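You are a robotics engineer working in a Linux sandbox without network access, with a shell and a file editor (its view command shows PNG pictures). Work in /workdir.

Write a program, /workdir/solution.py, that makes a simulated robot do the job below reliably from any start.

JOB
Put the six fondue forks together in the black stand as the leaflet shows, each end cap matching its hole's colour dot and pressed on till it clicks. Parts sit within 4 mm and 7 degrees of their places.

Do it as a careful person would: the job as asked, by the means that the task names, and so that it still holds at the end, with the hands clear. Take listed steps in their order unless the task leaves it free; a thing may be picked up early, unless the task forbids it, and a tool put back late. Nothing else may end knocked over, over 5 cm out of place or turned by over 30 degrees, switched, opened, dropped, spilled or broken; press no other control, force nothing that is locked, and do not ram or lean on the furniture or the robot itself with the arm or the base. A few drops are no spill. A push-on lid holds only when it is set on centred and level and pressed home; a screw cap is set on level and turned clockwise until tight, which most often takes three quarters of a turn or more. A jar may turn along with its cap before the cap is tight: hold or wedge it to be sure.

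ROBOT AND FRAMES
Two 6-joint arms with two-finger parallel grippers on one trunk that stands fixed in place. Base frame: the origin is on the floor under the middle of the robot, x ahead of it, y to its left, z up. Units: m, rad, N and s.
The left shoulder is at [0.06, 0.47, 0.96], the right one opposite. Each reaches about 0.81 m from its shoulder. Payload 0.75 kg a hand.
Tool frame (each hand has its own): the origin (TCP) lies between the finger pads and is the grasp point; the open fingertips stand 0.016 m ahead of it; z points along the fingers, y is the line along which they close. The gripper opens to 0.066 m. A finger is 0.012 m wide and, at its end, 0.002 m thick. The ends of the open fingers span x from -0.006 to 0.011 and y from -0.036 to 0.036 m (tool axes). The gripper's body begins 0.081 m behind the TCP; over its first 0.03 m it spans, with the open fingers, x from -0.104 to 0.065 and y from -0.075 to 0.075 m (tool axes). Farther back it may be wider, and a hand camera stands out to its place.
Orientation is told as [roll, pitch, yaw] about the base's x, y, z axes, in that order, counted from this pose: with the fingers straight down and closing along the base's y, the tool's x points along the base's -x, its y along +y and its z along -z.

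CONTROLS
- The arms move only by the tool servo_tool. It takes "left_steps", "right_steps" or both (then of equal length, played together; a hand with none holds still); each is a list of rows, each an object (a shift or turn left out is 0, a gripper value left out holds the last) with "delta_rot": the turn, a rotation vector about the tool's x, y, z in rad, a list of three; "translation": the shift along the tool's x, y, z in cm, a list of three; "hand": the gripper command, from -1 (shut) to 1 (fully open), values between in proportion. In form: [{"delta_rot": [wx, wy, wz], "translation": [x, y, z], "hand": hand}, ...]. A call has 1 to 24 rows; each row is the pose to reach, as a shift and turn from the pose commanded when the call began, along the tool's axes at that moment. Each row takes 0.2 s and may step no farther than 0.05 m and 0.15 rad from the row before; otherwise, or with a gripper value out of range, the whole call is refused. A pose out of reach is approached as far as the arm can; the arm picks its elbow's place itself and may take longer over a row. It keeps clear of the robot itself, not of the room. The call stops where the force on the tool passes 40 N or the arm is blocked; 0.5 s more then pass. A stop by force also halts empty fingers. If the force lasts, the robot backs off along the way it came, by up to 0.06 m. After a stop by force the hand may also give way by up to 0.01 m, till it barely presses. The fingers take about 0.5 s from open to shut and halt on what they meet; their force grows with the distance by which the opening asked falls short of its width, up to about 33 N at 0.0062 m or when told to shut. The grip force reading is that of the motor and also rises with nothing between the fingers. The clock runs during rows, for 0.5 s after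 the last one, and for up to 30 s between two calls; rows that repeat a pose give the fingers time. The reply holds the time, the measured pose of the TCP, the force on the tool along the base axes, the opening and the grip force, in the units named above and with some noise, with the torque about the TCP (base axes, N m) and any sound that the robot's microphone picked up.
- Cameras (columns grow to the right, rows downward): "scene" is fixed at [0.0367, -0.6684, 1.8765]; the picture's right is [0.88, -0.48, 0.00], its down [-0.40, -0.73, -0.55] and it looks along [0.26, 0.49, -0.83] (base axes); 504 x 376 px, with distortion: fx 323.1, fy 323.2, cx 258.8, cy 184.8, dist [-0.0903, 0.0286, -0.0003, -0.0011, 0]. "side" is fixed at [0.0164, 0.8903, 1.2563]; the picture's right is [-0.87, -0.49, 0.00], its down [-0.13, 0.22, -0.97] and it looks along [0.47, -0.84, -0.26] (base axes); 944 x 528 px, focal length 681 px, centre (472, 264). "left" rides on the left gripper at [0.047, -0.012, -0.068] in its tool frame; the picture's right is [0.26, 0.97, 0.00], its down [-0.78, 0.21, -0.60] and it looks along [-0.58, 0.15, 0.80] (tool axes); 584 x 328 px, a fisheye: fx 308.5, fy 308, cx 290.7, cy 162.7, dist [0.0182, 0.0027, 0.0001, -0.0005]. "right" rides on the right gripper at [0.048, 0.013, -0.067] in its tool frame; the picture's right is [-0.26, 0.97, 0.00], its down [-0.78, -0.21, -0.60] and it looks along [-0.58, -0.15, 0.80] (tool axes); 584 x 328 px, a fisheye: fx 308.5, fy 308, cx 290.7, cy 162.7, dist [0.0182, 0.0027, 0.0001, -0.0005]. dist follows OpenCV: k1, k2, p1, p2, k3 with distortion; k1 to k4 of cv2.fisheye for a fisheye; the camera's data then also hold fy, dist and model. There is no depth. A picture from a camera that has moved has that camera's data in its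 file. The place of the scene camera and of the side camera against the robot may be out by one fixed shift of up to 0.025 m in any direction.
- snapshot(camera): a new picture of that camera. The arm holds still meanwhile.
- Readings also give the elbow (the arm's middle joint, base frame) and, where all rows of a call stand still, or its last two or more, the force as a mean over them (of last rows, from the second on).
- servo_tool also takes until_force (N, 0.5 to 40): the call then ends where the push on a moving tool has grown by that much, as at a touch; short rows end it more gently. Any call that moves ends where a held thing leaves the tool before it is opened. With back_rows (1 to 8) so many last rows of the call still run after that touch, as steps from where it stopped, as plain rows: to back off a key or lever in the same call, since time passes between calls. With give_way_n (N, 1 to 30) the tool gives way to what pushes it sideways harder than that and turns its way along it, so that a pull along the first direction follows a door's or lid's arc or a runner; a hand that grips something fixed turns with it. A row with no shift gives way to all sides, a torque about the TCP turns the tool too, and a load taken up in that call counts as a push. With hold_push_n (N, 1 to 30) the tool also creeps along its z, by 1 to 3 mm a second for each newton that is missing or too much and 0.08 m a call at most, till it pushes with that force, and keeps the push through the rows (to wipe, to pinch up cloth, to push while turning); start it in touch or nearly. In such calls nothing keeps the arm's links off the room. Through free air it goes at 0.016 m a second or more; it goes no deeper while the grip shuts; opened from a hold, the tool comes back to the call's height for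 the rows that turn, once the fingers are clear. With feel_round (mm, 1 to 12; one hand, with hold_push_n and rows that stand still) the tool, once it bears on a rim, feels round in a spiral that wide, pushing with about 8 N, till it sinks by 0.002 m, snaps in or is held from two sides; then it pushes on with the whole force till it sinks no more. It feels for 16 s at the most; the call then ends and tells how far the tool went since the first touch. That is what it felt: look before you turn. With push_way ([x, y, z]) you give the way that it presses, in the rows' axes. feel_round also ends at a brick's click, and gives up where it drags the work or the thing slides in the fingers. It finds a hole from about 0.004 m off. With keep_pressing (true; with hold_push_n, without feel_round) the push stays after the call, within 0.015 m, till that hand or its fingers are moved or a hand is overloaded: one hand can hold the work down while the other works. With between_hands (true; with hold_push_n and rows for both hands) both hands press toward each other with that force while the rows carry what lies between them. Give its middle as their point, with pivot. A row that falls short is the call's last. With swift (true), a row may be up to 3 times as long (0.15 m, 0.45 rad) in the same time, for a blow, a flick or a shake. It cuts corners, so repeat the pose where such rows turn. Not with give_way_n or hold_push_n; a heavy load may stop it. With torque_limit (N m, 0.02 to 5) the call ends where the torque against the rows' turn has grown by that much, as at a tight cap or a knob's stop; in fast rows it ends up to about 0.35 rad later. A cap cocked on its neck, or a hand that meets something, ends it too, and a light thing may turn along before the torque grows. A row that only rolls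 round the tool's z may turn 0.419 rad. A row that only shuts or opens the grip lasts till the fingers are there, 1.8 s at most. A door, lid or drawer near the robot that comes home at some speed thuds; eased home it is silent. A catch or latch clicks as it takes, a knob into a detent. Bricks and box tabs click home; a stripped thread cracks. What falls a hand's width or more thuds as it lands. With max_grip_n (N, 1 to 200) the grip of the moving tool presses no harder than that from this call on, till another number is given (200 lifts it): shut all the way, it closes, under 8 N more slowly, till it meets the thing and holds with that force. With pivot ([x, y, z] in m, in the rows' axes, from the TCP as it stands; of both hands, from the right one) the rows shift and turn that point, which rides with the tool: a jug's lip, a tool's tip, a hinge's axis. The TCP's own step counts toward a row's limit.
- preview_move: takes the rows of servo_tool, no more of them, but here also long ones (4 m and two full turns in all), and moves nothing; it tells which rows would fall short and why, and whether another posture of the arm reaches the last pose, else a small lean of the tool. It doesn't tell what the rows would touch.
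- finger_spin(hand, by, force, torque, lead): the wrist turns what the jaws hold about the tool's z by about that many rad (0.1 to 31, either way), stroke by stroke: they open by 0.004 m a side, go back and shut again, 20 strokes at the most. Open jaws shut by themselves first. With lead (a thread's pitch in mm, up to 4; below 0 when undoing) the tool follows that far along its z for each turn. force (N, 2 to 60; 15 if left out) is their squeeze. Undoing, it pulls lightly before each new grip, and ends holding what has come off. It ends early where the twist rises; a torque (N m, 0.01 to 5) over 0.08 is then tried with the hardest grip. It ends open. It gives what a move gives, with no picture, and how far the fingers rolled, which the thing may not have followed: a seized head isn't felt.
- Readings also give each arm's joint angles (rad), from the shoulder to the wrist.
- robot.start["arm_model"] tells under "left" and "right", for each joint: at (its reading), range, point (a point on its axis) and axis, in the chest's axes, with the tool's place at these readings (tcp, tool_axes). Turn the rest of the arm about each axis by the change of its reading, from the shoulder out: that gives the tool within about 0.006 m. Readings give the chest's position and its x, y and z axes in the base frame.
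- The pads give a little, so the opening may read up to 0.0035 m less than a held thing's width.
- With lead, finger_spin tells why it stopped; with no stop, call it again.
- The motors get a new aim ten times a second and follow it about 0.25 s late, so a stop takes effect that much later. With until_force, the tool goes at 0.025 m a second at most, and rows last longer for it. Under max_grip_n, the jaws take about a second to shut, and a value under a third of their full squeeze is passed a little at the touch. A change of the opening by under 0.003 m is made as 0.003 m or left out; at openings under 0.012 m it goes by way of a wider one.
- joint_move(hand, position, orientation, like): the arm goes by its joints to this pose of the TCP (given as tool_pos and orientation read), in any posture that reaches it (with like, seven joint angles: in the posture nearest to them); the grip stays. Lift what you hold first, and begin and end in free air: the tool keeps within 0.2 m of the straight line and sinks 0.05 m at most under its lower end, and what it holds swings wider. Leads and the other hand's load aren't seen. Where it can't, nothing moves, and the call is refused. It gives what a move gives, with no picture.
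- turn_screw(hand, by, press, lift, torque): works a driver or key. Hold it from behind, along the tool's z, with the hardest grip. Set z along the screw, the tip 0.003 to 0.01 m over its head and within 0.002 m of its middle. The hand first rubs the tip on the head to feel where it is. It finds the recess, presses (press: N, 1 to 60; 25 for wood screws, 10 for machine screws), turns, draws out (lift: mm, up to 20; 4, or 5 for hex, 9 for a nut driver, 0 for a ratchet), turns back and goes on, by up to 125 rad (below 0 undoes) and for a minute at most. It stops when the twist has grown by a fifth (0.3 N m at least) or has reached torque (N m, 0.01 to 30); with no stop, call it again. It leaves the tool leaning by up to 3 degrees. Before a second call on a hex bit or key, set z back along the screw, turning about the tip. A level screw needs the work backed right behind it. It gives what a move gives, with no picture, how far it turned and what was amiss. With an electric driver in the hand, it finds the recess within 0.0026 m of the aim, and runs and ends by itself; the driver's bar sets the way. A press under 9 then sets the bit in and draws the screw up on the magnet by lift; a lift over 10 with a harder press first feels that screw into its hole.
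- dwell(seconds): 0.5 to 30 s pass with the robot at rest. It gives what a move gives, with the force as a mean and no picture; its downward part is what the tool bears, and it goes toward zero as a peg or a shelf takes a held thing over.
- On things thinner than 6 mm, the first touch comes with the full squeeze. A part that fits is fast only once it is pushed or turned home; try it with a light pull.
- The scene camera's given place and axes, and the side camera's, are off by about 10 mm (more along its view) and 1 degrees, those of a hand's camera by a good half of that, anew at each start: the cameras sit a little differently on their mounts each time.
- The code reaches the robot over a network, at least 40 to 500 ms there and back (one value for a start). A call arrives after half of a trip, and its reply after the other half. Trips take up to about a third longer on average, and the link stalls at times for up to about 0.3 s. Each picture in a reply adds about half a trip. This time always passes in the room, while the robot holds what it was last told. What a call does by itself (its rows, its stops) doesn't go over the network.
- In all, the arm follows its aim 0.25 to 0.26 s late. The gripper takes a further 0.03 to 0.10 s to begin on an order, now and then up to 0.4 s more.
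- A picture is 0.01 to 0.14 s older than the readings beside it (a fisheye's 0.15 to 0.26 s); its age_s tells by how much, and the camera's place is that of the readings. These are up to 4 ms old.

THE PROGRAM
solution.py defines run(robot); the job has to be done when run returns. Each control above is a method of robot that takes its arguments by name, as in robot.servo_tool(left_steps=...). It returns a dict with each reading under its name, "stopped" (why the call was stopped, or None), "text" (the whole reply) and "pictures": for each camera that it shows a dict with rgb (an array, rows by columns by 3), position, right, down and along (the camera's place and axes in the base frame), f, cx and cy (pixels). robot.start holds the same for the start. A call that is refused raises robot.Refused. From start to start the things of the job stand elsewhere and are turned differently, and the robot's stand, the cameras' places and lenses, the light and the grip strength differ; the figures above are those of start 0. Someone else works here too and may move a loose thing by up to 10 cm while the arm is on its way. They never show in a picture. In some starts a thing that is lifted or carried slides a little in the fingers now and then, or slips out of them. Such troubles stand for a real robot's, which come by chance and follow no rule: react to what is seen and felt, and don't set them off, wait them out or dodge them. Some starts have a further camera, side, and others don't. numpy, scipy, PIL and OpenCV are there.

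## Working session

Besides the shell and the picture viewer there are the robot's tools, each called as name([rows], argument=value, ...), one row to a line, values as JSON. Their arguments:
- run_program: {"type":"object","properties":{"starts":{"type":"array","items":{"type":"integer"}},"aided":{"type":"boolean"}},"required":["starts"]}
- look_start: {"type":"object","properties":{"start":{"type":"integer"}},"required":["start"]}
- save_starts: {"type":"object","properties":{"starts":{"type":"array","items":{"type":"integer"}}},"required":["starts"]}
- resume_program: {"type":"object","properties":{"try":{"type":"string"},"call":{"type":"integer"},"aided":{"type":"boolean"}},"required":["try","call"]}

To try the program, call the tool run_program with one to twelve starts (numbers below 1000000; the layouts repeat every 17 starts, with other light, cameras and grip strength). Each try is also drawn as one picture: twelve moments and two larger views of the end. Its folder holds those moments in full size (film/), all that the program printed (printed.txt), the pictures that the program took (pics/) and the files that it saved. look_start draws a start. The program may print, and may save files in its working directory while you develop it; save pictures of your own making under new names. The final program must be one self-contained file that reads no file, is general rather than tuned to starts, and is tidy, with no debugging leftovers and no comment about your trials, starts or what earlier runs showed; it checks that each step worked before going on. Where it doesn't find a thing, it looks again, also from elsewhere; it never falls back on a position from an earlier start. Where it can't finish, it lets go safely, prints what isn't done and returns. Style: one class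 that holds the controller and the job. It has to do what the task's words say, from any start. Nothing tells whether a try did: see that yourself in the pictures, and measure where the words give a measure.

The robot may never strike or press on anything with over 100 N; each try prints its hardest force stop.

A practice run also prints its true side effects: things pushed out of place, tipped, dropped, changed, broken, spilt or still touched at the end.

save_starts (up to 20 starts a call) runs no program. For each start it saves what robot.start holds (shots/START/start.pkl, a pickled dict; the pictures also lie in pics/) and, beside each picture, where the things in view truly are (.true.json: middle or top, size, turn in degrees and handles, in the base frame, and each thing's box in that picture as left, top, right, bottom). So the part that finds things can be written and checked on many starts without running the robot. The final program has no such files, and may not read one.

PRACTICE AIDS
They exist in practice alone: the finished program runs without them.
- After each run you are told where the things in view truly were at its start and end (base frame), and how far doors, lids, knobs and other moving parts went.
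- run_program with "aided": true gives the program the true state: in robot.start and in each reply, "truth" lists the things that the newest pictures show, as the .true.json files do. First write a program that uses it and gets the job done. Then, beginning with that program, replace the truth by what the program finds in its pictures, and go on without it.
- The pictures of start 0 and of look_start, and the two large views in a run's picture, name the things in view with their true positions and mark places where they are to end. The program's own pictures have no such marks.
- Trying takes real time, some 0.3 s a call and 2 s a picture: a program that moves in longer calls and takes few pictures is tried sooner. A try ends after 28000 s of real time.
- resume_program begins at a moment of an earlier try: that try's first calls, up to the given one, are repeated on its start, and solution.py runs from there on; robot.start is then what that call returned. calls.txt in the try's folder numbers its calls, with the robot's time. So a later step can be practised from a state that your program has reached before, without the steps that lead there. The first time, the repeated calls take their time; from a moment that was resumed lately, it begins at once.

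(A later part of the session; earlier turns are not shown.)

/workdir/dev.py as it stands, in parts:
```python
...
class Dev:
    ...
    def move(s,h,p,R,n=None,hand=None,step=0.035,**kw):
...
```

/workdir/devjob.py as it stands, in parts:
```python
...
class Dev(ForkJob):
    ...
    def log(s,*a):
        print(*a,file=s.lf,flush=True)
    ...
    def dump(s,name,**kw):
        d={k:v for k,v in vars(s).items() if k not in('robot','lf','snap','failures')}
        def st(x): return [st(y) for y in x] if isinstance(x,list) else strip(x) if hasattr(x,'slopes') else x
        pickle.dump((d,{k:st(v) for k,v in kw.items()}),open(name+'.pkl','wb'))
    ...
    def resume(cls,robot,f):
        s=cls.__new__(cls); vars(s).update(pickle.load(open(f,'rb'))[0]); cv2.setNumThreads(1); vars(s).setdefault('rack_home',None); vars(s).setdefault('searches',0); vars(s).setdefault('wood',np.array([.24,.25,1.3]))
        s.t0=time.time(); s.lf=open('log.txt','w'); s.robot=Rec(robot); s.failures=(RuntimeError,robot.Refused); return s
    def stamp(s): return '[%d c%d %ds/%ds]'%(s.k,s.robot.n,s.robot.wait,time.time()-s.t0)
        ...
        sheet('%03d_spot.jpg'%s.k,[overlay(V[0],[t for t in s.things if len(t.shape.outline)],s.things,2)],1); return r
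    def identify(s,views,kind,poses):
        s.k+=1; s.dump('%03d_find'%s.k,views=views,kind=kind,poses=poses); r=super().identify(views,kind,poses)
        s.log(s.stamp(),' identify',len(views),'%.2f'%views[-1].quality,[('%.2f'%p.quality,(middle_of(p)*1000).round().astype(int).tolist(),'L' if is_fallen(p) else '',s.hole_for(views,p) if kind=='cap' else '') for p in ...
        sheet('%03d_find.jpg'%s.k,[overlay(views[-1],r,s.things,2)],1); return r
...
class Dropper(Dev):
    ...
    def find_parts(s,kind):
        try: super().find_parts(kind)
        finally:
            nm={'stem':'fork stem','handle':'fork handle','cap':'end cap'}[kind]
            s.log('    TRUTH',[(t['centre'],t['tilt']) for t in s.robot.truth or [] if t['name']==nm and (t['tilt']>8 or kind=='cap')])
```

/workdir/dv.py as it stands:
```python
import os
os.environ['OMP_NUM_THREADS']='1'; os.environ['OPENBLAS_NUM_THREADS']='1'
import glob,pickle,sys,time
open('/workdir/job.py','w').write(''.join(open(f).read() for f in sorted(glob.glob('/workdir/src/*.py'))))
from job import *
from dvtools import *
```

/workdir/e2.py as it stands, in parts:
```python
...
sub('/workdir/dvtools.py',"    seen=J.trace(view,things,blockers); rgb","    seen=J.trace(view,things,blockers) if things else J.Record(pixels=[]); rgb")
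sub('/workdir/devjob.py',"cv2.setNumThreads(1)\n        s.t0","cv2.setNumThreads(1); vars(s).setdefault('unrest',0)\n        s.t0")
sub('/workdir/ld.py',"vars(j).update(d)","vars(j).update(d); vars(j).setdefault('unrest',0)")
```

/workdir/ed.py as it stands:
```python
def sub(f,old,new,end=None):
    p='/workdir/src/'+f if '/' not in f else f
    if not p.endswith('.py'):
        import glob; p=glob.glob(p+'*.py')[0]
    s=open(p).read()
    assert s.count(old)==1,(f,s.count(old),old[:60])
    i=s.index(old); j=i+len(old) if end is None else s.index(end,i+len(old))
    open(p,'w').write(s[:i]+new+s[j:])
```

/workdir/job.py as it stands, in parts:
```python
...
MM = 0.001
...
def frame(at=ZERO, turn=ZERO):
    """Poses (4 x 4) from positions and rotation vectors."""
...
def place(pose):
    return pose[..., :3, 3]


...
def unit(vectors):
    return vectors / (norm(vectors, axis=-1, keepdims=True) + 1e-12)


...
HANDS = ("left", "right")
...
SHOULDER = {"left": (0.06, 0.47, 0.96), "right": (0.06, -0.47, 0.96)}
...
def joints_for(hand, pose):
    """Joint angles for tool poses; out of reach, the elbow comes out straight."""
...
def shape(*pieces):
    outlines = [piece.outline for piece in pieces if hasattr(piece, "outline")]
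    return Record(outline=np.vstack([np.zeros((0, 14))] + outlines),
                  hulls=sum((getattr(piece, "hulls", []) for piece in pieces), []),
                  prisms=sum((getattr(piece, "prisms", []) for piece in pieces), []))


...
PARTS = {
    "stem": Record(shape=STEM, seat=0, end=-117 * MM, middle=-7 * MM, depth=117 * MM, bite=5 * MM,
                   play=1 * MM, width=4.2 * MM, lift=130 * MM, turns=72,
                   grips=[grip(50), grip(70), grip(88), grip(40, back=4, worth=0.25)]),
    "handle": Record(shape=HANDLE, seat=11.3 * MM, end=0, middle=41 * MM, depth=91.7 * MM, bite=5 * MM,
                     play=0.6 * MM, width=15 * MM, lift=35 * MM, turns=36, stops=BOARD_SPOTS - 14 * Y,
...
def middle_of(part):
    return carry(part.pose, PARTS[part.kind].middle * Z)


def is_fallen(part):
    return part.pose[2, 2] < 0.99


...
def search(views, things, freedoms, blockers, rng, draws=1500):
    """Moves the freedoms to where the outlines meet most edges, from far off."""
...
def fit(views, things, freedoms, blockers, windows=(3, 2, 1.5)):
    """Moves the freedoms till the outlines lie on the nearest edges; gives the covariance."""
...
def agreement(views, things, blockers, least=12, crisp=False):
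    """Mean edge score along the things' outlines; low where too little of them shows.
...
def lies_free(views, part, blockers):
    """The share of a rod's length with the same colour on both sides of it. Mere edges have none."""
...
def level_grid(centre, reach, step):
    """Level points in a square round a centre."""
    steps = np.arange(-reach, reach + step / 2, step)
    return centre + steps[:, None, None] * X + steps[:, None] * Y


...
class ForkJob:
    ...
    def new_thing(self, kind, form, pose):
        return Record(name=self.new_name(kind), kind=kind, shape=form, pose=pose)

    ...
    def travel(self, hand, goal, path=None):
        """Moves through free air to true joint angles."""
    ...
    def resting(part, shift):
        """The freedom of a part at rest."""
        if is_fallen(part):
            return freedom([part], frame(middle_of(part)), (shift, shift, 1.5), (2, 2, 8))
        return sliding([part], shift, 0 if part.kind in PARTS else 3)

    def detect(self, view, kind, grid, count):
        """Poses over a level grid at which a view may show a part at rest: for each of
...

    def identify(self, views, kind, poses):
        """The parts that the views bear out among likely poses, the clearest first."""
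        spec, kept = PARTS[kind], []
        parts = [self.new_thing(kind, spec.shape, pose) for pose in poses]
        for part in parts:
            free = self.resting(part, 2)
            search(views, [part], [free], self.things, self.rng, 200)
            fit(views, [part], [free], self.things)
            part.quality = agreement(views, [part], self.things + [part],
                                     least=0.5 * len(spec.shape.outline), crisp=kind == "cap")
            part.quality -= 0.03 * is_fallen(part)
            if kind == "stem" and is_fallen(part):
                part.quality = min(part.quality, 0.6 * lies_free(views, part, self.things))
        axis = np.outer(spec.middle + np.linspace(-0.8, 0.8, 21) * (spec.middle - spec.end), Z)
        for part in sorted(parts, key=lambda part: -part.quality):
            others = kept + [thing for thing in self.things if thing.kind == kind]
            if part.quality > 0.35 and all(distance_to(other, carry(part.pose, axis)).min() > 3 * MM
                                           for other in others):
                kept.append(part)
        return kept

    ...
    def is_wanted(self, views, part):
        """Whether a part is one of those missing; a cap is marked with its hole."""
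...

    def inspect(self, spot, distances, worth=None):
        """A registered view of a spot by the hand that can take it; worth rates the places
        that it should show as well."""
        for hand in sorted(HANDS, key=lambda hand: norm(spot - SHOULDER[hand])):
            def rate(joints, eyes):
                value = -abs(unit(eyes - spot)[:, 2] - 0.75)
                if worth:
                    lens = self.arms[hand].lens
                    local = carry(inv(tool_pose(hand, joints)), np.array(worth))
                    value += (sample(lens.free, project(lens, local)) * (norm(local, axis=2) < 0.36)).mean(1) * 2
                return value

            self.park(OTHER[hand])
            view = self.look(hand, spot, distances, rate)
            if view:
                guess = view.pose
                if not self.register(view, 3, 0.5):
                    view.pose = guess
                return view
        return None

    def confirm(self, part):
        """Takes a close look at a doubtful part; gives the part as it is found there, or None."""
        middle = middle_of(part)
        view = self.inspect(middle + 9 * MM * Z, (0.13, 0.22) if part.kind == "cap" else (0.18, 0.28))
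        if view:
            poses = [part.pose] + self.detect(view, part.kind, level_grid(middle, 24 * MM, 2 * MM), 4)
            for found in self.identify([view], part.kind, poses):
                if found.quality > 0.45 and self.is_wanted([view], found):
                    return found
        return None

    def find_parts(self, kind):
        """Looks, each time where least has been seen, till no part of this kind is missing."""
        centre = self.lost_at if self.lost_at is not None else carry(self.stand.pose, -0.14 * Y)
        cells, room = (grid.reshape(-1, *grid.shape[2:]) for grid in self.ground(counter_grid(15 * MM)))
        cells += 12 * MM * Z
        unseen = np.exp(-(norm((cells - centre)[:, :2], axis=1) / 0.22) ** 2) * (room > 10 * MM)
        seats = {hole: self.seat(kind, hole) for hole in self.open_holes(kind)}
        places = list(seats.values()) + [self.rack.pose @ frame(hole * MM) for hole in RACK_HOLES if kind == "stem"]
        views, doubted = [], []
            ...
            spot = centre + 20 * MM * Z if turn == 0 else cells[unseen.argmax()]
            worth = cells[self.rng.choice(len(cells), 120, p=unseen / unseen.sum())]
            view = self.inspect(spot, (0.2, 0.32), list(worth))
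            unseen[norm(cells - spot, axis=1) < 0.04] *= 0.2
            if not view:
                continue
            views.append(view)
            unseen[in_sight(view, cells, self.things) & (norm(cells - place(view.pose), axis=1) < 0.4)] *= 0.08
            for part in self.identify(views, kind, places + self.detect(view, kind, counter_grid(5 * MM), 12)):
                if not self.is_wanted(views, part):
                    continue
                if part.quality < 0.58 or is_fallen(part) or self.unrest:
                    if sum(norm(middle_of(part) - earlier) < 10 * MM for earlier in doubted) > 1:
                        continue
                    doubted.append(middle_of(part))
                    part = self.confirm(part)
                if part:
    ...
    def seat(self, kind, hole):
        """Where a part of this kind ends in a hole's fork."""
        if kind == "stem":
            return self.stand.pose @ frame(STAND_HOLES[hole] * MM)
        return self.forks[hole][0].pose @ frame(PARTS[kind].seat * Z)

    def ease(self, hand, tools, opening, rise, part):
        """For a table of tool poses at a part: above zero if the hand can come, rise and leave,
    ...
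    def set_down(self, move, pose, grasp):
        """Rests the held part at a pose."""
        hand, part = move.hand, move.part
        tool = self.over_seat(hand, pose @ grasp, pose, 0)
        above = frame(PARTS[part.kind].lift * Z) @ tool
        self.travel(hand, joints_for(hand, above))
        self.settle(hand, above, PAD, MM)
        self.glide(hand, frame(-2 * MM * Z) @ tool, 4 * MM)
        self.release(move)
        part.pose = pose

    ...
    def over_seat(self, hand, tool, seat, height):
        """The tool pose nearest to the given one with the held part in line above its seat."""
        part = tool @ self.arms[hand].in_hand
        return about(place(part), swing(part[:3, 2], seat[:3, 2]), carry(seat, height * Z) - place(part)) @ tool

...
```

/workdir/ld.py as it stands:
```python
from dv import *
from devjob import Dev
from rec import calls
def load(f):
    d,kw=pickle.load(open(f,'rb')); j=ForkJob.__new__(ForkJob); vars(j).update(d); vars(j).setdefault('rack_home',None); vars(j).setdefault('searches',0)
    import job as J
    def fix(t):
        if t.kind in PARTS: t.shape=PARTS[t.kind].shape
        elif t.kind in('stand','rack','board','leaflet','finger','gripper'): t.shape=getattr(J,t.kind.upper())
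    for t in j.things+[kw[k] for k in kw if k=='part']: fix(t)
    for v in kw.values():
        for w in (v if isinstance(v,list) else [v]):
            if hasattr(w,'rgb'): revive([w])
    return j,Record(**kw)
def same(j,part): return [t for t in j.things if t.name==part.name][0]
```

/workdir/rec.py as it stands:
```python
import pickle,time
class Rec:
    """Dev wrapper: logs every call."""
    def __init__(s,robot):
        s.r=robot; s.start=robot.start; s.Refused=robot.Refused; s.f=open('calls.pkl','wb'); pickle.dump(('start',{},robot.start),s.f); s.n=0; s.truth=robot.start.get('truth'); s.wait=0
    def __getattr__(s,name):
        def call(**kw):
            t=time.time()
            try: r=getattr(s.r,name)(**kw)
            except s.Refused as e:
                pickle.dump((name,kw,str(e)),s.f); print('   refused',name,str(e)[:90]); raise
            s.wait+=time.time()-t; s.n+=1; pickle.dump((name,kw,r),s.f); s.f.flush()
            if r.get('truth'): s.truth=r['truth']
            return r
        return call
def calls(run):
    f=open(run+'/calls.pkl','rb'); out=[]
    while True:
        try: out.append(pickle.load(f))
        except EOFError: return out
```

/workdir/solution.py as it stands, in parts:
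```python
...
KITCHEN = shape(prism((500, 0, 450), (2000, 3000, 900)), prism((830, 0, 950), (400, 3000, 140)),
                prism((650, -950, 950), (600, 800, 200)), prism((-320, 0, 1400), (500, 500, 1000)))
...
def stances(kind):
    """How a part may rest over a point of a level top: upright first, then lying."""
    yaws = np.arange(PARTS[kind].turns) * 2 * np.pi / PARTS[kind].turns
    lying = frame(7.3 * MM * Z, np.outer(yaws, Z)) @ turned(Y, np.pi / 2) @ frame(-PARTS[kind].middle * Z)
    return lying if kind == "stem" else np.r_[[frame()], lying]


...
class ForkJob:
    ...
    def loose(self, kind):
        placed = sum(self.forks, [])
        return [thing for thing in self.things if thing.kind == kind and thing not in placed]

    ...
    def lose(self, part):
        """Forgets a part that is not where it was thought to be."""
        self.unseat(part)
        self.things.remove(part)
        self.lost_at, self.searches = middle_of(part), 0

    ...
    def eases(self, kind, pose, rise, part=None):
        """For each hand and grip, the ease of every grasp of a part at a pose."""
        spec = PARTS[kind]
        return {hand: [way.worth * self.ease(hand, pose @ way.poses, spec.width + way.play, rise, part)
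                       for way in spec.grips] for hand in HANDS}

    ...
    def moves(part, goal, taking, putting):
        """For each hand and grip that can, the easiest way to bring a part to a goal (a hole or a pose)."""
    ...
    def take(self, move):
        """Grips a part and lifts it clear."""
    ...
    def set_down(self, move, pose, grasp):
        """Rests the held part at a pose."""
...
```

```bash
cd /workdir && python3 - <<'E'
from ed import sub
sub('f_','    def identify(self, views, kind, poses):','''    def weigh(self, views, part):
        """Fits a resting part to some views; gives how clearly they show it."""
        free = self.resting(part, 2)
        search(views, [part], [free], self.things, self.rng, 200)
        fit(views, [part], [free], self.things)
        quality = agreement(views, [part], self.things + [part], 0.5 * len(part.shape.outline), part.kind == "cap")
        quality -= 0.03 * is_fallen(part)
        if part.kind == "stem" and is_fallen(part):
            return min(quality, 0.6 * lies_free(views, part, self.things))
        return quality

    def identify(self, view_sets, kind, poses):
        """The parts that sets of views bear out among likely poses, the clearest first."""
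        spec, kept = PARTS[kind], []
        parts = [self.new_thing(kind, spec.shape, pose) for pose in poses]
        for part in parts:
            part.quality = np.mean([self.weigh(views, part) for views in view_sets])
''','        axis = np.outer(spec.middle + np.linspace')
sub('f_','    def inspect(self, spot, distances, worth=None):','''    def inspect(self, spot, distances, worth=None, earlier=()):
        """A registered view of a spot by the hand that can take it, from another side than
        the earlier views; worth lists the places that it should show as well."""
        for hand in sorted(HANDS, key=lambda hand: norm(spot - SHOULDER[hand])):
            def rate(joints, eyes):
                rays = unit(eyes - spot)
                value = -abs(rays[:, 2] - 0.75)
                for view in earlier:
                    value += abs(rays @ unit(np.cross(Z, place(view.pose) - spot)))
''','                if worth:')
sub('f_','    def confirm(self, part):','''    def confirm(self, part):
        """Looks closely at a doubtful part from two sides, since from one a standing cap has the
        outline of a lying one. Gives the part as it is found there, or None."""
        kind, middle, poses, views = part.kind, middle_of(part), [part.pose], []
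        while part and len(views) < 2:
            view = self.inspect(middle + 9 * MM * Z, (0.13, 0.22) if kind == "cap" else (0.18, 0.28), earlier=views)
            if not view:
                return None
            views.append(view)
            poses += self.detect(view, kind, level_grid(middle, 24 * MM, 2 * MM), 4)
            parts = self.identify([[view] for view in views], kind, poses)
            part = next((part for part in parts if part.quality > 0.45 and self.is_wanted(views, part)), None)
        return part

''','    def find_parts(self, kind):')
sub('f_','self.identify(views, kind, places +','self.identify([views], kind, places +')
sub('g_','''        """Rests the held part at a pose."""''','''        """Rests the held part at a pose. A long part that has slid in the fingers is
        straightened, if there is room for that."""
        hand, part, lift = move.hand, move.part, PARTS[move.part.kind].lift
        tool = self.over_seat(hand, pose @ grasp, pose, 0)
        if part.kind == "cap" or not self.ease(hand, tool[None, None], move.opening, lift, part).any():
            tool = pose @ grasp
        above = frame(lift * Z) @ tool
''','        self.travel(hand, joints_for(hand, above))')
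sub('/workdir/devjob.py','    def identify(s,views,kind,poses):','''    def weigh(s,views,part):
        q=super().weigh(views,part); vars(part).setdefault('qs',[]).append(round(float(q),2))
        if len(part.qs)==1: vars(s).setdefault('cands',[]).append(part)
        return q
    def identify(s,sets,kind,poses):
        views=sum(sets,[]); s.cands=[]; s.k+=1; s.dump('%03d_find'%s.k,views=views,kind=kind,poses=poses); r=super().identify(sets,kind,poses)
        if len(sets)>1 and r:
            C=sorted((c for c in s.cands if norm(middle_of(c)-middle_of(r[0]))<.006),key=lambda c:-c.quality)
            O=[c for c in C if c.pose[:3,2]@C[0].pose[:3,2]<.8]
            s.log('      two views: best',C[0].qs,C[0].pose[:3,2],'other',[(c.qs,c.pose[:3,2]) for c in O[:2]],'rays',[unit(place(v.pose)-middle_of(r[0])) for v in views])
        s.cands=[]
''',"        s.log(s.stamp(),' identify'")
E
python3 -c "import dv"; grep -n "^w[0-9]\|identify\|PLAN cap" runs/023_start116/log.txt | tail -32 | cut -c1-200; cat stub_drop.py
```

```text
134:w21 call 407
140:w22 call 418
147:w23 call 438
153:w24 call 449
160:w25 call 470
166:w26 call 480
173:w27 call 506
179:w28 call 519
186:w29 call 543
192:w30 call 552
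199:w31 call 572
200:[46 c577 2574s/2765s]  identify 1 0.73 [('0.74', [360, 124, 920], '', 5), ('0.70', [360, 166, 920], '', 4), ('0.69', [360, 81, 920], '', 0), ('0.69', [360, 40, 920], '', 3), ('0.58', [361, -4, 920
206:[47 c580 2587s/2787s]  identify 2 0.74 [('0.74', [318, 236, 908], '', 2), ('0.40', [545, 258, 908], '', 4), ('0.36', [561, 155, 906], 'L', 4)]
208:w32 call 580
209:[47 c580 2587s/2812s] PLAN cap left cap 1136 [360. 166. 912.] -> 4 ease 0.33 tilt 30 h 12
214:w33 call 588
220:w34 call 612
221:[49 c612 2772s/3021s] PLAN cap right cap 1133 [360. 124. 912.] -> 5 ease 0.32 tilt 30 h 12
226:w35 call 624
232:w36 call 645
233:[51 c645 3014s/3283s] PLAN cap left cap 1129 [360.  40. 912.] -> 3 ease 0.33 tilt 30 h 12
238:w37 call 656
244:w38 call 679
245:[53 c679 3211s/3498s] PLAN cap left cap 1200 [318. 236. 900.] -> 2 ease 0.30 tilt 52 h 11
250:w39 call 690
256:w40 call 713
257:[55 c713 3407s/3710s] PLAN cap left cap 1139 [361.  -4. 912.] -> 1 ease 0.33 tilt 30 h 12
262:w41 call 727
268:w42 call 750
269:[57 c750 3614s/3924s] PLAN cap left cap 1144 [360.  81. 912.] -> 0 ease 0.34 tilt 68 h 12
274:w43 call 761
279:w44 call 785
import sys; sys.path.insert(0,'/workdir')
import os; os.environ['OMP_NUM_THREADS']='1'; os.environ['OPENBLAS_NUM_THREADS']='1'
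from devjob import *
import traceback
PLANS=[{('stem',1):0.5,('handle',2):0.3,('cap',1):0.2},{('stem',4):0.15,('handle',0):0.7,('cap',3):0.5},{('handle',1):0.0,('handle',4):0.5,('cap',2):0.7},
       {('handle',3):1.0,('cap',0):0.1,('cap',4):0.35},{('cap',1):0.0,('cap',3):0.25,('cap',5):1.0},{('stem',5):0.9,('cap',2):0.1,('cap',4):0.5}]
def run(robot):
    for i in range(99):
        try: os.mkdir('/workdir/slots/%d'%i); break
        except FileExistsError: pass
    job=Dropper(robot); job.drops=dict(PLANS[i%6]); print(job.drops)
    try: job.run()
    except Exception: print(traceback.format_exc()[-500:])
    print(job.stamp())
```

```bash
cd /workdir && cat > stub_lay.py <<'E'
import sys; sys.path.insert(0,'/workdir')
import os; os.environ['OMP_NUM_THREADS']='1'; os.environ['OPENBLAS_NUM_THREADS']='1'
from devjob import *
import traceback
def run(robot):
    j=Dev.resume(robot,'/workdir/runs/023_start116/w31.pkl'); j.things[0].shape=KITCHEN
    try:
        j.unrest=0.6; j.find_parts('cap'); j.unrest=0
        for hole in (1,4,5):
            cap=[c for c in j.loose('cap') if c.hole==hole][0]; taking=j.eases('cap',cap.pose,.018,cap); M=[]
            for way in stances('cap')[1::4]:
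                goal=frame(place(cap.pose))@way
                M+=list(j.moves(cap,goal,taking,j.eases('cap',goal,.018,cap)))
            M=[m for m in M if m.ease>.1]
            if not M: print('no lay',hole); continue
            m=M[j.rng.integers(len(M))]; j.take(m); j.set_down(m,m.goal,m.put); j.log('LAID',hole,middle_of(cap)*1000,cap.pose[:3,2])
        for c in j.loose('cap'):
            if is_fallen(c): j.lose(c)
        j.unrest=0.6
        j.run()
    except Exception: print(traceback.format_exc()[-700:])
    print(j.stamp())
E
cp stub_lay.py solution.py
```

```text
(no output)
```

resume_program(try="023_start116", call=572)

```text
start 116: the program ran to its end; ended at 1886 s after 309 calls; force stops 0; side effects: none; picture: runs/036_start116/film.png
truly, at the start (base frame, m): fork stand middle [0.506, 0.111, 0.97], turned -80.0 degrees; fork stem middle [0.372, -0.146, 1.023], turned -87.0 degrees; fork handle middle [0.405, 0.207, 0.953], turned -90.0 degrees; fork stem middle [0.414, -0.144, 1.023], turned -87.0 degrees; fork handle middle [0.405, 0.165, 0.953], turned -90.0 degrees; fork stem middle [0.374, -0.186, 1.023], turned -87.0 degrees; fork handle middle [0.404, 0.123, 0.953], turned -90.0 degrees; fork stem middle [0.416, -0.184, 1.023], turned -87.0 degrees; fork handle middle [0.404, 0.081, 0.953], turned -90.0 degrees; fork stem middle [0.376, -0.226, 1.023], turned -87.0 degrees; fork handle middle [0.404, 0.039, 0.953], turned -90.0 degrees; fork stem middle [0.418, -0.224, 1.023], turned -87.0 degrees; fork handle middle [0.404, -0.003, 0.953], turned -90.0 degrees; end cap middle [0.358, 0.081, 0.92], turned -90.0 degrees; end cap middle [0.358, -0.003, 0.92], turned -90.0 degrees; end cap middle [0.318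, 0.235, 0.908], turned 80.0 degrees
truly, at the end (base frame, m): fork stand middle [0.506, 0.111, 0.97], turned -80.0 degrees; fork stem middle [0.503, 0.132, 1.033], turned -14.0 degrees; fork handle middle [0.517, 0.049, 1.093], turned -79.0 degrees; fork stem middle [0.496, 0.173, 1.033], turned -42.0 degrees; fork handle middle [0.51, 0.091, 1.093], turned -71.0 degrees; fork stem middle [0.517, 0.049, 1.033], turned -42.0 degrees; fork handle middle [0.504, 0.132, 1.093], turned -69.0 degrees; fork stem middle [0.51, 0.09, 1.033], turned -51.0 degrees; fork handle middle [0.496, 0.173, 1.093], turned -26.0 degrees; fork stem middle [0.524, 0.008, 1.033], turned -52.0 degrees; fork handle middle [0.488, 0.214, 1.093], turned -59.0 degrees; fork stem middle [0.489, 0.214, 1.033], turned -43.0 degrees; fork handle middle [0.524, 0.008, 1.093], turned -57.0 degrees; end cap middle [0.489, 0.214, 1.143], turned -26.0 degrees; end cap middle [0.496, 0.173, 1.143], turned -68.0 degrees; end cap middle [0.503, 0.132, 1.143], turned 84.0 degrees
no lay 1
no lay 4
no lay 5
All six forks are together and every cap has clicked.
[73 c309 728s/806s]
```

```bash
cd /workdir; grep "two views\|keep\|TROUBLE\|PLAN\|meas" runs/036_start116/log.txt | sed 's/array//g' | cut -c1-260
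```

```text
      two views: best [0.74, 0.78] [0. 0. 1.] other [([0.29, 0.69], ([-0.99,  0.16,  0.01])), ([0.24, 0.7], ([-1.  ,  0.06,  0.01]))] rays [([-0.08, -0.64,  0.76]), ([-0.68,  0.07,  0.73])]
    keep cap 1218 [360. 124. 920.] axis [0. 0. 1.] 5 
      two views: best [0.77, 0.68] [0. 0. 1.] other [([0.28, 0.48], ([-0.99,  0.11,  0.  ])), ([0.25, 0.49], ([ 0.99, -0.11, -0.01]))] rays [([-0.12, -0.62,  0.78]), ([-0.67,  0.12,  0.74])]
    keep cap 1300 [360. 166. 920.] axis [0. 0. 1.] 4 
      two views: best [0.82, 0.76] [0. 0. 1.] other [([0.32, 0.67], ([-0.72,  0.69,  0.01])), ([0.31, 0.67], ([-0.72,  0.69,  0.01]))] rays [([-0.44, -0.46,  0.77]), ([-0.48,  0.47,  0.74])]
    keep cap 1386 [360.  83. 920.] axis [0. 0. 1.] 0 
      two views: best [0.74, 0.79] [0. 0. 1.] other [([0.37, 0.68], ([-0.96, -0.28,  0.02])), ([0.46, 0.57], ([0.97, 0.25, 0.01]))] rays [([-0.17,  0.61,  0.77]), ([-0.66, -0.18,  0.73])]
    keep cap 1446 [361.  41. 920.] axis [0. 0. 1.] 3 
      two views: best [0.69, 0.75] [0. 0. 1.] other [([0.22, 0.61], ([-0.56, -0.83,  0.01])), ([0.27, 0.52], ([ 0.57,  0.82, -0.03]))] rays [([-0.51,  0.39,  0.77]), ([-0.41, -0.54,  0.73])]
    keep cap 1535 [361.  -2. 920.] axis [0. 0. 1.] 1 
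      two views: best [0.72, 0.69] [0. 0. 1.] other [([0.42, 0.65], ([0.17, 0.99, 0.01])), ([0.33, 0.66], ([0.19, 0.98, 0.01]))] rays [([-0.61,  0.17,  0.77]), ([0.16, 0.67, 0.72])]
    keep cap 1662 [319. 236. 908.] axis [0. 0. 1.] 2 
[59 c46 72s/110s] PLAN cap left cap 1300 [360. 166. 912.] -> 4 ease 0.31 tilt 30 h 12
[61 c70 129s/168s]  meas q [0.72 0.43 0.4  0.38] off [-1.9  0.3 24.1] -> [-1.9 -1.  23.7] tilt 0.3 seat 0.0 eyes [(197, 18, 9), (306, 74, 16), (256, 48, 0), (103, -44, 19)] 
[61 c80 162s/211s] PLAN cap right cap 1218 [360. 124. 912.] -> 5 ease 0.32 tilt 30 h 12
[63 c105 213s/264s]  meas q [0.49 0.8  0.82 0.57] off [-2.3 -1.  23.8] -> [-0.2 -4.6 23.9] tilt 0.6 seat 0.0 eyes [(175, -38, 6), (242, 2, 17), (217, -17, 16), (107, 37, 11)] 
[63 c122 269s/328s] PLAN cap left cap 1446 [361.  41. 912.] -> 3 ease 0.33 tilt 30 h 12
[65 c146 315s/375s]  meas q [0.83 0.56 0.86 0.41] off [ 1.5 -0.8 24.1] -> [ 1.9 -5.2 24.3] tilt 1.1 seat 0.1 eyes [(231, 68, 8), (282, 33, 19), (225, 56, 15), (104, 4, 19)] 
[65 c156 357s/424s] PLAN cap left cap 1662 [319. 236. 900.] -> 2 ease 0.30 tilt 52 h 11
[67 c179 404s/472s]  meas q [0.6  0.44 0.64 0.33] off [ 2.  -2.2 23.9] -> [ 3.1 -3.3 26.4] tilt 0.2 seat 0.1 eyes [(196, 57, 4), (284, 4, 10), (258, 29, 16), (122, -47, 77)] 
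[67 c196 456s/528s] PLAN cap left cap 1535 [361.  -2. 912.] -> 1 ease 0.33 tilt 30 h 12
[69 c220 500s/573s]  meas q [0.69 0.51 0.4  0.41] off [-0.9  3.7 21.1] -> [-0.7  0.3 22.2] tilt 0.6 seat 0.1 eyes [(245, 62, 9), (291, 16, 3), (309, 39, 15), (99, 2, 19)] 
[69 c234 542s/618s] PLAN cap left cap 1386 [360.  83. 912.] -> 0 ease 0.34 tilt 68 h 12
[71 c259 593s/670s]  meas q [0.65 0.51 0.64 0.49] off [-0.8 -1.  25.3] -> [ 0.4 -2.8 25.3] tilt 1.9 seat 0.0 eyes [(218, 72, 2), (318, 11, 12), (289, 46, 16), (121, -110, 81)] 
```

```bash
cd /workdir && python3 - <<'E'
s=open('stub_lay.py').read()
s=s.replace("j.unrest=0.6; j.find_parts('cap'); j.unrest=0","j.find_parts('cap'); j.unexplored.shape=KITCHEN").replace("m.ease>.1","m.ease>.05").replace("[1::4]","[1::2]")
open('stub_lay.py','w').write(s); open('solution.py','w').write(s)
E
```

```text
(no output)
```

resume_program(try="023_start116", call=572)

```text
start 116: the program ran to its end; ended at 1850 s after 287 calls; force stops 0; side effects: none; picture: runs/037_start116/film.png
truly, at the start (base frame, m): fork stand middle [0.506, 0.111, 0.97], turned -80.0 degrees; fork stem middle [0.372, -0.146, 1.023], turned -87.0 degrees; fork handle middle [0.405, 0.207, 0.953], turned -90.0 degrees; fork stem middle [0.414, -0.144, 1.023], turned -87.0 degrees; fork handle middle [0.405, 0.165, 0.953], turned -90.0 degrees; fork stem middle [0.374, -0.186, 1.023], turned -87.0 degrees; fork handle middle [0.404, 0.123, 0.953], turned -90.0 degrees; fork stem middle [0.416, -0.184, 1.023], turned -87.0 degrees; fork handle middle [0.404, 0.081, 0.953], turned -90.0 degrees; fork stem middle [0.376, -0.226, 1.023], turned -87.0 degrees; fork handle middle [0.404, 0.039, 0.953], turned -90.0 degrees; fork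 stem middle [0.418, -0.224, 1.023], turned -87.0 degrees; fork handle middle [0.404, -0.003, 0.953], turned -90.0 degrees; end cap middle [0.358, 0.081, 0.92], turned -90.0 degrees; end cap middle [0.358, -0.003, 0.92], turned -90.0 degrees; end cap middle [0.318, 0.235, 0.908], turned 80.0 degrees
truly, at the end (base frame, m): fork stand middle [0.506, 0.111, 0.97], turned -80.0 degrees; fork stem middle [0.503, 0.132, 1.033], turned -14.0 degrees; fork handle middle [0.518, 0.049, 1.093], turned -79.0 degrees; fork stem middle [0.496, 0.173, 1.033], turned -42.0 degrees; fork handle middle [0.511, 0.091, 1.093], turned -72.0 degrees; fork stem middle [0.517, 0.049, 1.033], turned -42.0 degrees; fork handle middle [0.503, 0.132, 1.093], turned -68.0 degrees; fork stem middle [0.51, 0.091, 1.033], turned -51.0 degrees; fork handle middle [0.496, 0.173, 1.093], turned -26.0 degrees; fork stem middle [0.524, 0.007, 1.033], turned -52.0 degrees; fork handle middle [0.488, 0.214, 1.093], turned -58.0 degrees; fork stem middle [0.489, 0.214, 1.033], turned -43.0 degrees; fork handle middle [0.525, 0.008, 1.093], turned -56.0 degrees; end cap middle [0.489, 0.214, 1.143], turned -19.0 degrees; end cap middle [0.496, 0.173, 1.143], turned -98.0 degrees; end cap middle [0.503, 0.132, 1.143], turned 30.0 degrees
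no lay 1
no lay 4
no lay 5
All six forks are together and every cap has clicked.
[65 c287 671s/754s]
```

```bash
cd /workdir; grep "two views\|keep\|TROUBLE\|PLAN\|meas\|LAID" runs/037_start116/log.txt | sed 's/array//g' | cut -c1-200
```

```text
    keep cap 1129 [360. 123. 920.] axis [0. 0. 1.] 5 
    keep cap 1133 [361.  80. 920.] axis [0. 0. 1.] 0 
    keep cap 1143 [360. 166. 920.] axis [0. 0. 1.] 4 
    keep cap 1137 [361.  37. 920.] axis [0. 0. 1.] 3 
      two views: best [0.7, 0.79] [0. 0. 1.] other [([0.25, 0.62], ([-0.34, -0.94,  0.01])), ([0.53, 0.28], ([-0.96,  0.27, -0.01]))] rays [([-0.59,  0.17,  0.79]), ([-0.22, -0.65,  0.72])]
    keep cap 1222 [361.  -0. 920.] axis [0. 0. 1.] 1 
      two views: best [0.78, 0.63] [0. 0. 1.] other [([0.62, 0.27], ([-0.91, -0.42,  0.01])), ([0.27, 0.62], ([ 0.33, -0.95,  0.01]))] rays [([-0.59, -0.25,  0.77]), ([ 0.25, -0.64,  0.73])]
    keep cap 1378 [318. 236. 908.] axis [0. 0. 1.] 2 
[51 c22 32s/73s] PLAN cap left cap 1143 [360. 166. 912.] -> 4 ease 0.31 tilt 30 h 12
[53 c43 82s/124s]  meas q [0.68 0.3  0.49 0.35] off [ 0.3  2.6 21.8] -> [ 0.5 -1.5 21.9] tilt 1.6 seat 0.1 eyes [(227, 70, 7), (336, 28, 6), (308, 54, 8), (100, 4, 19)] 
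[53 c55 118s/172s] PLAN cap right cap 1129 [360. 123. 912.] -> 5 ease 0.32 tilt 30 h 12
[55 c82 169s/224s]  meas q [0.49 0.75 0.72 0.52] off [ 1.8  0.9 24.7] -> [ 2.8 -3.4 25.6] tilt 1.1 seat 0.1 eyes [(185, -34, 5), (246, 5, 13), (221, -12, 7), (106, 39, 11)] 
[55 c94 219s/284s] PLAN cap left cap 1137 [361.  37. 912.] -> 3 ease 0.33 tilt 30 h 12
[57 c119 260s/326s]  meas q [0.78 0.48 0.7  0.47] off [-2.2  1.4 23.8] -> [-1.6 -3.4 23.5] tilt 0.4 seat 0.1 eyes [(232, 62, 8), (349, 12, 11), (305, 41, 17), (103, 3, 20)] 
[57 c133 305s/377s] PLAN cap left cap 1378 [318. 236. 900.] -> 2 ease 0.30 tilt 52 h 11
[59 c158 351s/424s]  meas q [0.73 0.41 0.56 0.28] off [-0.2 -1.5 25.4] -> [ 0.8 -3.3 25.6] tilt 2.1 seat 0.0 eyes [(205, 45, 14), (327, 2, 6), (307, 22, 21), (123, -48, 77)] 
[59 c170 397s/475s] PLAN cap left cap 1222 [361.  -0. 912.] -> 1 ease 0.33 tilt 30 h 12
[61 c197 442s/521s]  meas q [0.79 0.59 0.4  0.44] off [-1.6 -0.5 27.2] -> [-1.5 -4.1 27. ] tilt 0.1 seat 0.1 eyes [(236, 66, 10), (289, 17, 10), (316, 42, 15), (105, 2, 21)] 
[61 c207 480s/561s] PLAN cap left cap 1133 [361.  80. 912.] -> 0 ease 0.34 tilt 68 h 12
[63 c231 533s/616s]  meas q [0.64 0.52 0.41 0.57] off [-0.8  0.2 21.6] -> [ 0.8 -0.1 23. ] tilt 1.7 seat 0.1 eyes [(225, 37, 15), (186, 71, -5), (341, 10, 13), (119, -113, 81)] 
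```

```bash
cd /workdir && cat > t46.py <<'E'
from ld import *
j,_=load('runs/023_start116/w32.pkl'); j.things[0].shape=KITCHEN; j.unexplored.shape=KITCHEN
cap=[c for c in j.loose('cap') if c.hole==1][0]; taking=j.eases('cap',cap.pose,.018,cap)
putting=j.eases('cap',j.seat('cap',1),.024,j.forks[1][-1])
for h in HANDS: print(h,taking[h][0].max(1),putting[h][0].max(1))
for way in stances('cap')[1::2]:
    goal=frame(place(cap.pose))@way; E=j.eases('cap',goal,.018,cap)
    print(goal[:3,2],[round(float(max(e.max() for e in E[h])),2) for h in HANDS],max([m.ease for m in j.moves(cap,goal,taking,E)],default=0),max([m.ease for m in j.moves(cap,1,E,putting)],default=0))
E
python3 t46.py
```

```text
left [0.   0.   0.   0.   0.05 0.05 0.04 0.04 0.05 0.05 0.06 0.08 0.   0.09 0.06 0.06 0.05 0.05 0.05] [1.   1.   1.   1.   1.   1.   1.   1.   1.   0.   0.   0.   0.   0.   0.   0.   0.99 1.   1.  ]
right [0.   0.   0.   0.   0.05 0.05 0.04 0.04 0.05 0.05 0.06 0.08 0.16 0.09 0.06 0.06 0.05 0.05 0.05] [0. 0. 0. 0. 0. 0. 0. 0. 0. 0. 0. 0. 0. 0. 0. 0. 0. 0. 0.]
[1. 0. 0.] [0.06, 0.06] 0 0.06365149191056432
[0.87 0.5  0.  ] [0.06, 0.06] 0 0.06365149191055736
[0.5  0.87 0.  ] [0.09, 0.01] 0.030779583122323245 0.09483890849241082
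[0. 1. 0.] [0.1, 0.06] 0.0336281322453137 0.09732082887654457
[-0.5   0.87  0.  ] [0.02, 0.06] 0.024208110375639948 0.024236461731065605
[-0.87  0.5   0.  ] [0.1, 0.07] 0.0336281322453137 0.09732212816869332
[-1.  0.  0.] [0.09, 0.09] 0.0336281322453137 0.09483890849241759
[-0.87 -0.5   0.  ] [0.06, 0.1] 0.033627963759545645 0.06365149191056074
[-0.5  -0.87  0.  ] [0.06, 0.0] 0.00037803935835508236 0.06365149191056114
[-0. -1.  0.] [0.04, 0.05] 0 0.04465451184766646
[ 0.5  -0.87  0.  ] [0.0, 0.07] 0 0
[ 0.87 -0.5   0.  ] [0.06, 0.06] 0.004111046632228535 0.05873283931489295
```

```bash
cd /workdir && sed -i 's/m.ease>.05/m.ease>.02/' stub_lay.py && cp stub_lay.py solution.py
```

```text
(no output)
```

resume_program(try="023_start116", call=572)

```text
start 116: the program ran to its end; ended at 2193 s after 423 calls; force stops 0; side effects: none; picture: runs/038_start116/film.png
truly, at the start (base frame, m): fork stand middle [0.506, 0.111, 0.97], turned -80.0 degrees; fork stem middle [0.372, -0.146, 1.023], turned -87.0 degrees; fork handle middle [0.405, 0.207, 0.953], turned -90.0 degrees; fork stem middle [0.414, -0.144, 1.023], turned -87.0 degrees; fork handle middle [0.405, 0.165, 0.953], turned -90.0 degrees; fork stem middle [0.374, -0.186, 1.023], turned -87.0 degrees; fork handle middle [0.404, 0.123, 0.953], turned -90.0 degrees; fork stem middle [0.416, -0.184, 1.023], turned -87.0 degrees; fork handle middle [0.404, 0.081, 0.953], turned -90.0 degrees; fork stem middle [0.376, -0.226, 1.023], turned -87.0 degrees; fork handle middle [0.404, 0.039, 0.953], turned -90.0 degrees; fork stem middle [0.418, -0.224, 1.023], turned -87.0 degrees; fork handle middle [0.404, -0.003, 0.953], turned -90.0 degrees; end cap middle [0.358, 0.081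, 0.92], turned -90.0 degrees; end cap middle [0.358, -0.003, 0.92], turned -90.0 degrees; end cap middle [0.318, 0.235, 0.908], turned 80.0 degrees
truly, at the end (base frame, m): fork stand middle [0.506, 0.111, 0.97], turned -80.0 degrees; fork stem middle [0.503, 0.132, 1.033], turned -14.0 degrees; fork handle middle [0.518, 0.049, 1.093], turned -78.0 degrees; fork stem middle [0.496, 0.173, 1.033], turned -42.0 degrees; fork handle middle [0.511, 0.091, 1.093], turned -72.0 degrees; fork stem middle [0.517, 0.049, 1.033], turned -42.0 degrees; fork handle middle [0.504, 0.132, 1.093], turned -69.0 degrees; fork stem middle [0.51, 0.091, 1.033], turned -51.0 degrees; fork handle middle [0.497, 0.173, 1.093], turned -25.0 degrees; fork stem middle [0.524, 0.008, 1.033], turned -52.0 degrees; fork handle middle [0.488, 0.214, 1.093], turned -59.0 degrees; fork stem middle [0.489, 0.214, 1.033], turned -43.0 degrees; fork handle middle [0.524, 0.008, 1.093], turned -56.0 degrees; end cap middle [0.489, 0.214, 1.143], turned -78.0 degrees; end cap middle [0.496, 0.173, 1.143], turned -76.0 degrees; end cap middle [0.503, 0.132, 1.143], turned 64.0 degrees
All six forks are together and every cap has clicked.
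[83 c423 946s/1089s]
```

```bash
cd /workdir; grep "two views\|keep\|TROUBLE\|PLAN\|meas\|LAID" runs/038_start116/log.txt | sed 's/array//g' | cut -c1-170
```

```text
    keep cap 1129 [360.  40. 920.] axis [0. 0. 1.] 3 
    keep cap 1143 [360. 166. 920.] axis [0. 0. 1.] 4 
    keep cap 1134 [359. 124. 920.] axis [0. 0. 1.] 5 
    keep cap 1145 [360.  82. 920.] axis [0. 0. 1.] 0 
      two views: best [0.71, 0.76] [0. 0. 1.] other [([0.53, 0.34], ([-0.99,  0.12, -0.01])), ([0.21, 0.63], ([ 0.07, -1.  ,  0.  ]))] rays [([-0.63, -0.06,  0.77]), ([ 0
    keep cap 1222 [360.  -1. 920.] axis [0. 0. 1.] 1 
      two views: best [0.69, 0.78] [0. 0. 1.] other [([0.29, 0.72], ([-0.74, -0.68,  0.02])), ([0.34, 0.61], ([ 0.71,  0.71, -0.01]))] rays [([-0.42,  0.45,  0.79]), ([-0
    keep cap 1379 [318. 235. 908.] axis [0. 0. 1.] 2 
LAID 1 [360.08  -0.79 919.3 ] [-0.87  0.5   0.  ]
LAID 4 [359.61 166.27 919.3 ] [-0.5   0.87  0.  ]
LAID 5 [359.42 124.05 919.3 ] [-0.5   0.87  0.  ]
      two views: best [0.68, 0.72] [-0.51  0.86 -0.02] other [([0.51, 0.51], ([ 0.44, -0.9 , -0.  ])), ([0.49, 0.5], ([ 0.47, -0.88,  0.  ]))] rays [([-0.6 ,  0.19,  0.78
    keep cap 1534 [360. 123. 918.] axis [-0.51  0.86 -0.02] 5 
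      two views: best [0.56, 0.59] [-0.88  0.46 -0.03] other [([0.38, 0.46], ([ 0.94, -0.35,  0.03])), ([0.38, 0.46], ([ 0.94, -0.34,  0.02]))] rays [([-0.59, -0.19,  0.7
    keep cap 1602 [364.  -2. 918.] axis [-0.88  0.46 -0.03] 1 
      two views: best [0.5, 0.51] [-0.48  0.88  0.  ] other [([0.47, 0.45], ([ 0.41, -0.91,  0.03])), ([0.42, 0.43], ([ 0.44, -0.9 ,  0.01]))] rays [([ 0.17, -0.62,  0.77
    keep cap 1963 [362. 164. 920.] axis [-0.48  0.88  0.  ] 4 
[65 c115 212s/275s] PLAN cap left cap 1963 [366. 157. 920.] -> 4 ease 0.08 tilt 15 h 9
[67 c137 267s/332s]  meas q [0.56 0.32 0.34 0.45] off [-0.5  1.  22.6] -> [ 1.5 -2.4 21.8] tilt 3.6 seat 0.1 eyes [(163, 62, -14), (338, -4, -15), (306, 27, -19), (99, 3,
[67 c152 303s/379s] PLAN cap left cap 1129 [360.  40. 912.] -> 3 ease 0.33 tilt 30 h 12
[69 c175 348s/424s]  meas q [0.73 0.51 0.73 0.41] off [ 0.2  0.6 25.8] -> [ 1.2 -3.7 25.9] tilt 1.0 seat 0.1 eyes [(241, 65, 9), (310, 22, 11), (288, 45, 13), (103, 4, 20
[69 c189 390s/477s] PLAN cap left cap 1379 [318. 235. 900.] -> 2 ease 0.30 tilt 52 h 11
[71 c216 438s/525s]  meas q [0.67 0.38 0.63 0.29] off [-1.7  2.8 25.1] -> [-0.   2.8 26.7] tilt 0.3 seat 0.1 eyes [(224, 43, 14), (301, 7, 15), (272, 23, 20), (122, -57, 
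[71 c229 485s/586s] PLAN cap left cap 1145 [360.  82. 912.] -> 0 ease 0.34 tilt 68 h 12
[73 c251 531s/633s]  meas q [0.44 0.55 0.65 0.48] off [-1.7 -0.4 24.2] -> [-1.2 -0.4 24.9] tilt 1.9 seat 0.1 eyes [(201, 58, 0), (316, 9, 7), (233, 36, 13), (123, -110, 8
[73 c262 573s/689s] PLAN cap left cap 1602 [371.  -6. 918.] -> 1 ease 0.06 tilt -0 h 8
[75 c278 604s/734s] PLAN cap left cap 1602 [371.  -6. 918.] -> 1 ease 0.06 tilt -0 h 8
[77 c309 681s/813s]  meas q [0.59 0.49 0.41 0.49] off [-1.8  0.3 23.6] -> [-0.8 -2.5 23. ] tilt 1.1 seat 0.1 eyes [(233, 66, -18), (347, -5, -26), (272, 34, -19), (94, 9,
[77 c320 722s/861s] PLAN cap left cap 1534 [364. 116. 918.] -> 5 ease 0.01 tilt 22 h 10
[79 c351 783s/924s]  meas q [0.54 0.36 0.57 0.43] off [-1.2  1.6 24.8] -> [-0.5 -1.8 25.2] tilt 2.8 seat 0.1 eyes [(183, 63, -14), (326, 6, 0), (246, 32, -3), (102, -3, 1
```

```bash
cd /workdir && python3 -c "import dv" && cp job.py solution.py && cp job.py keep/job_v039.py && cp -r src keep/src_v039 && rm -f runs/03[678]*/calls.pkl; awk 'length>118' solution.py | wc -l
```

```text
0
```

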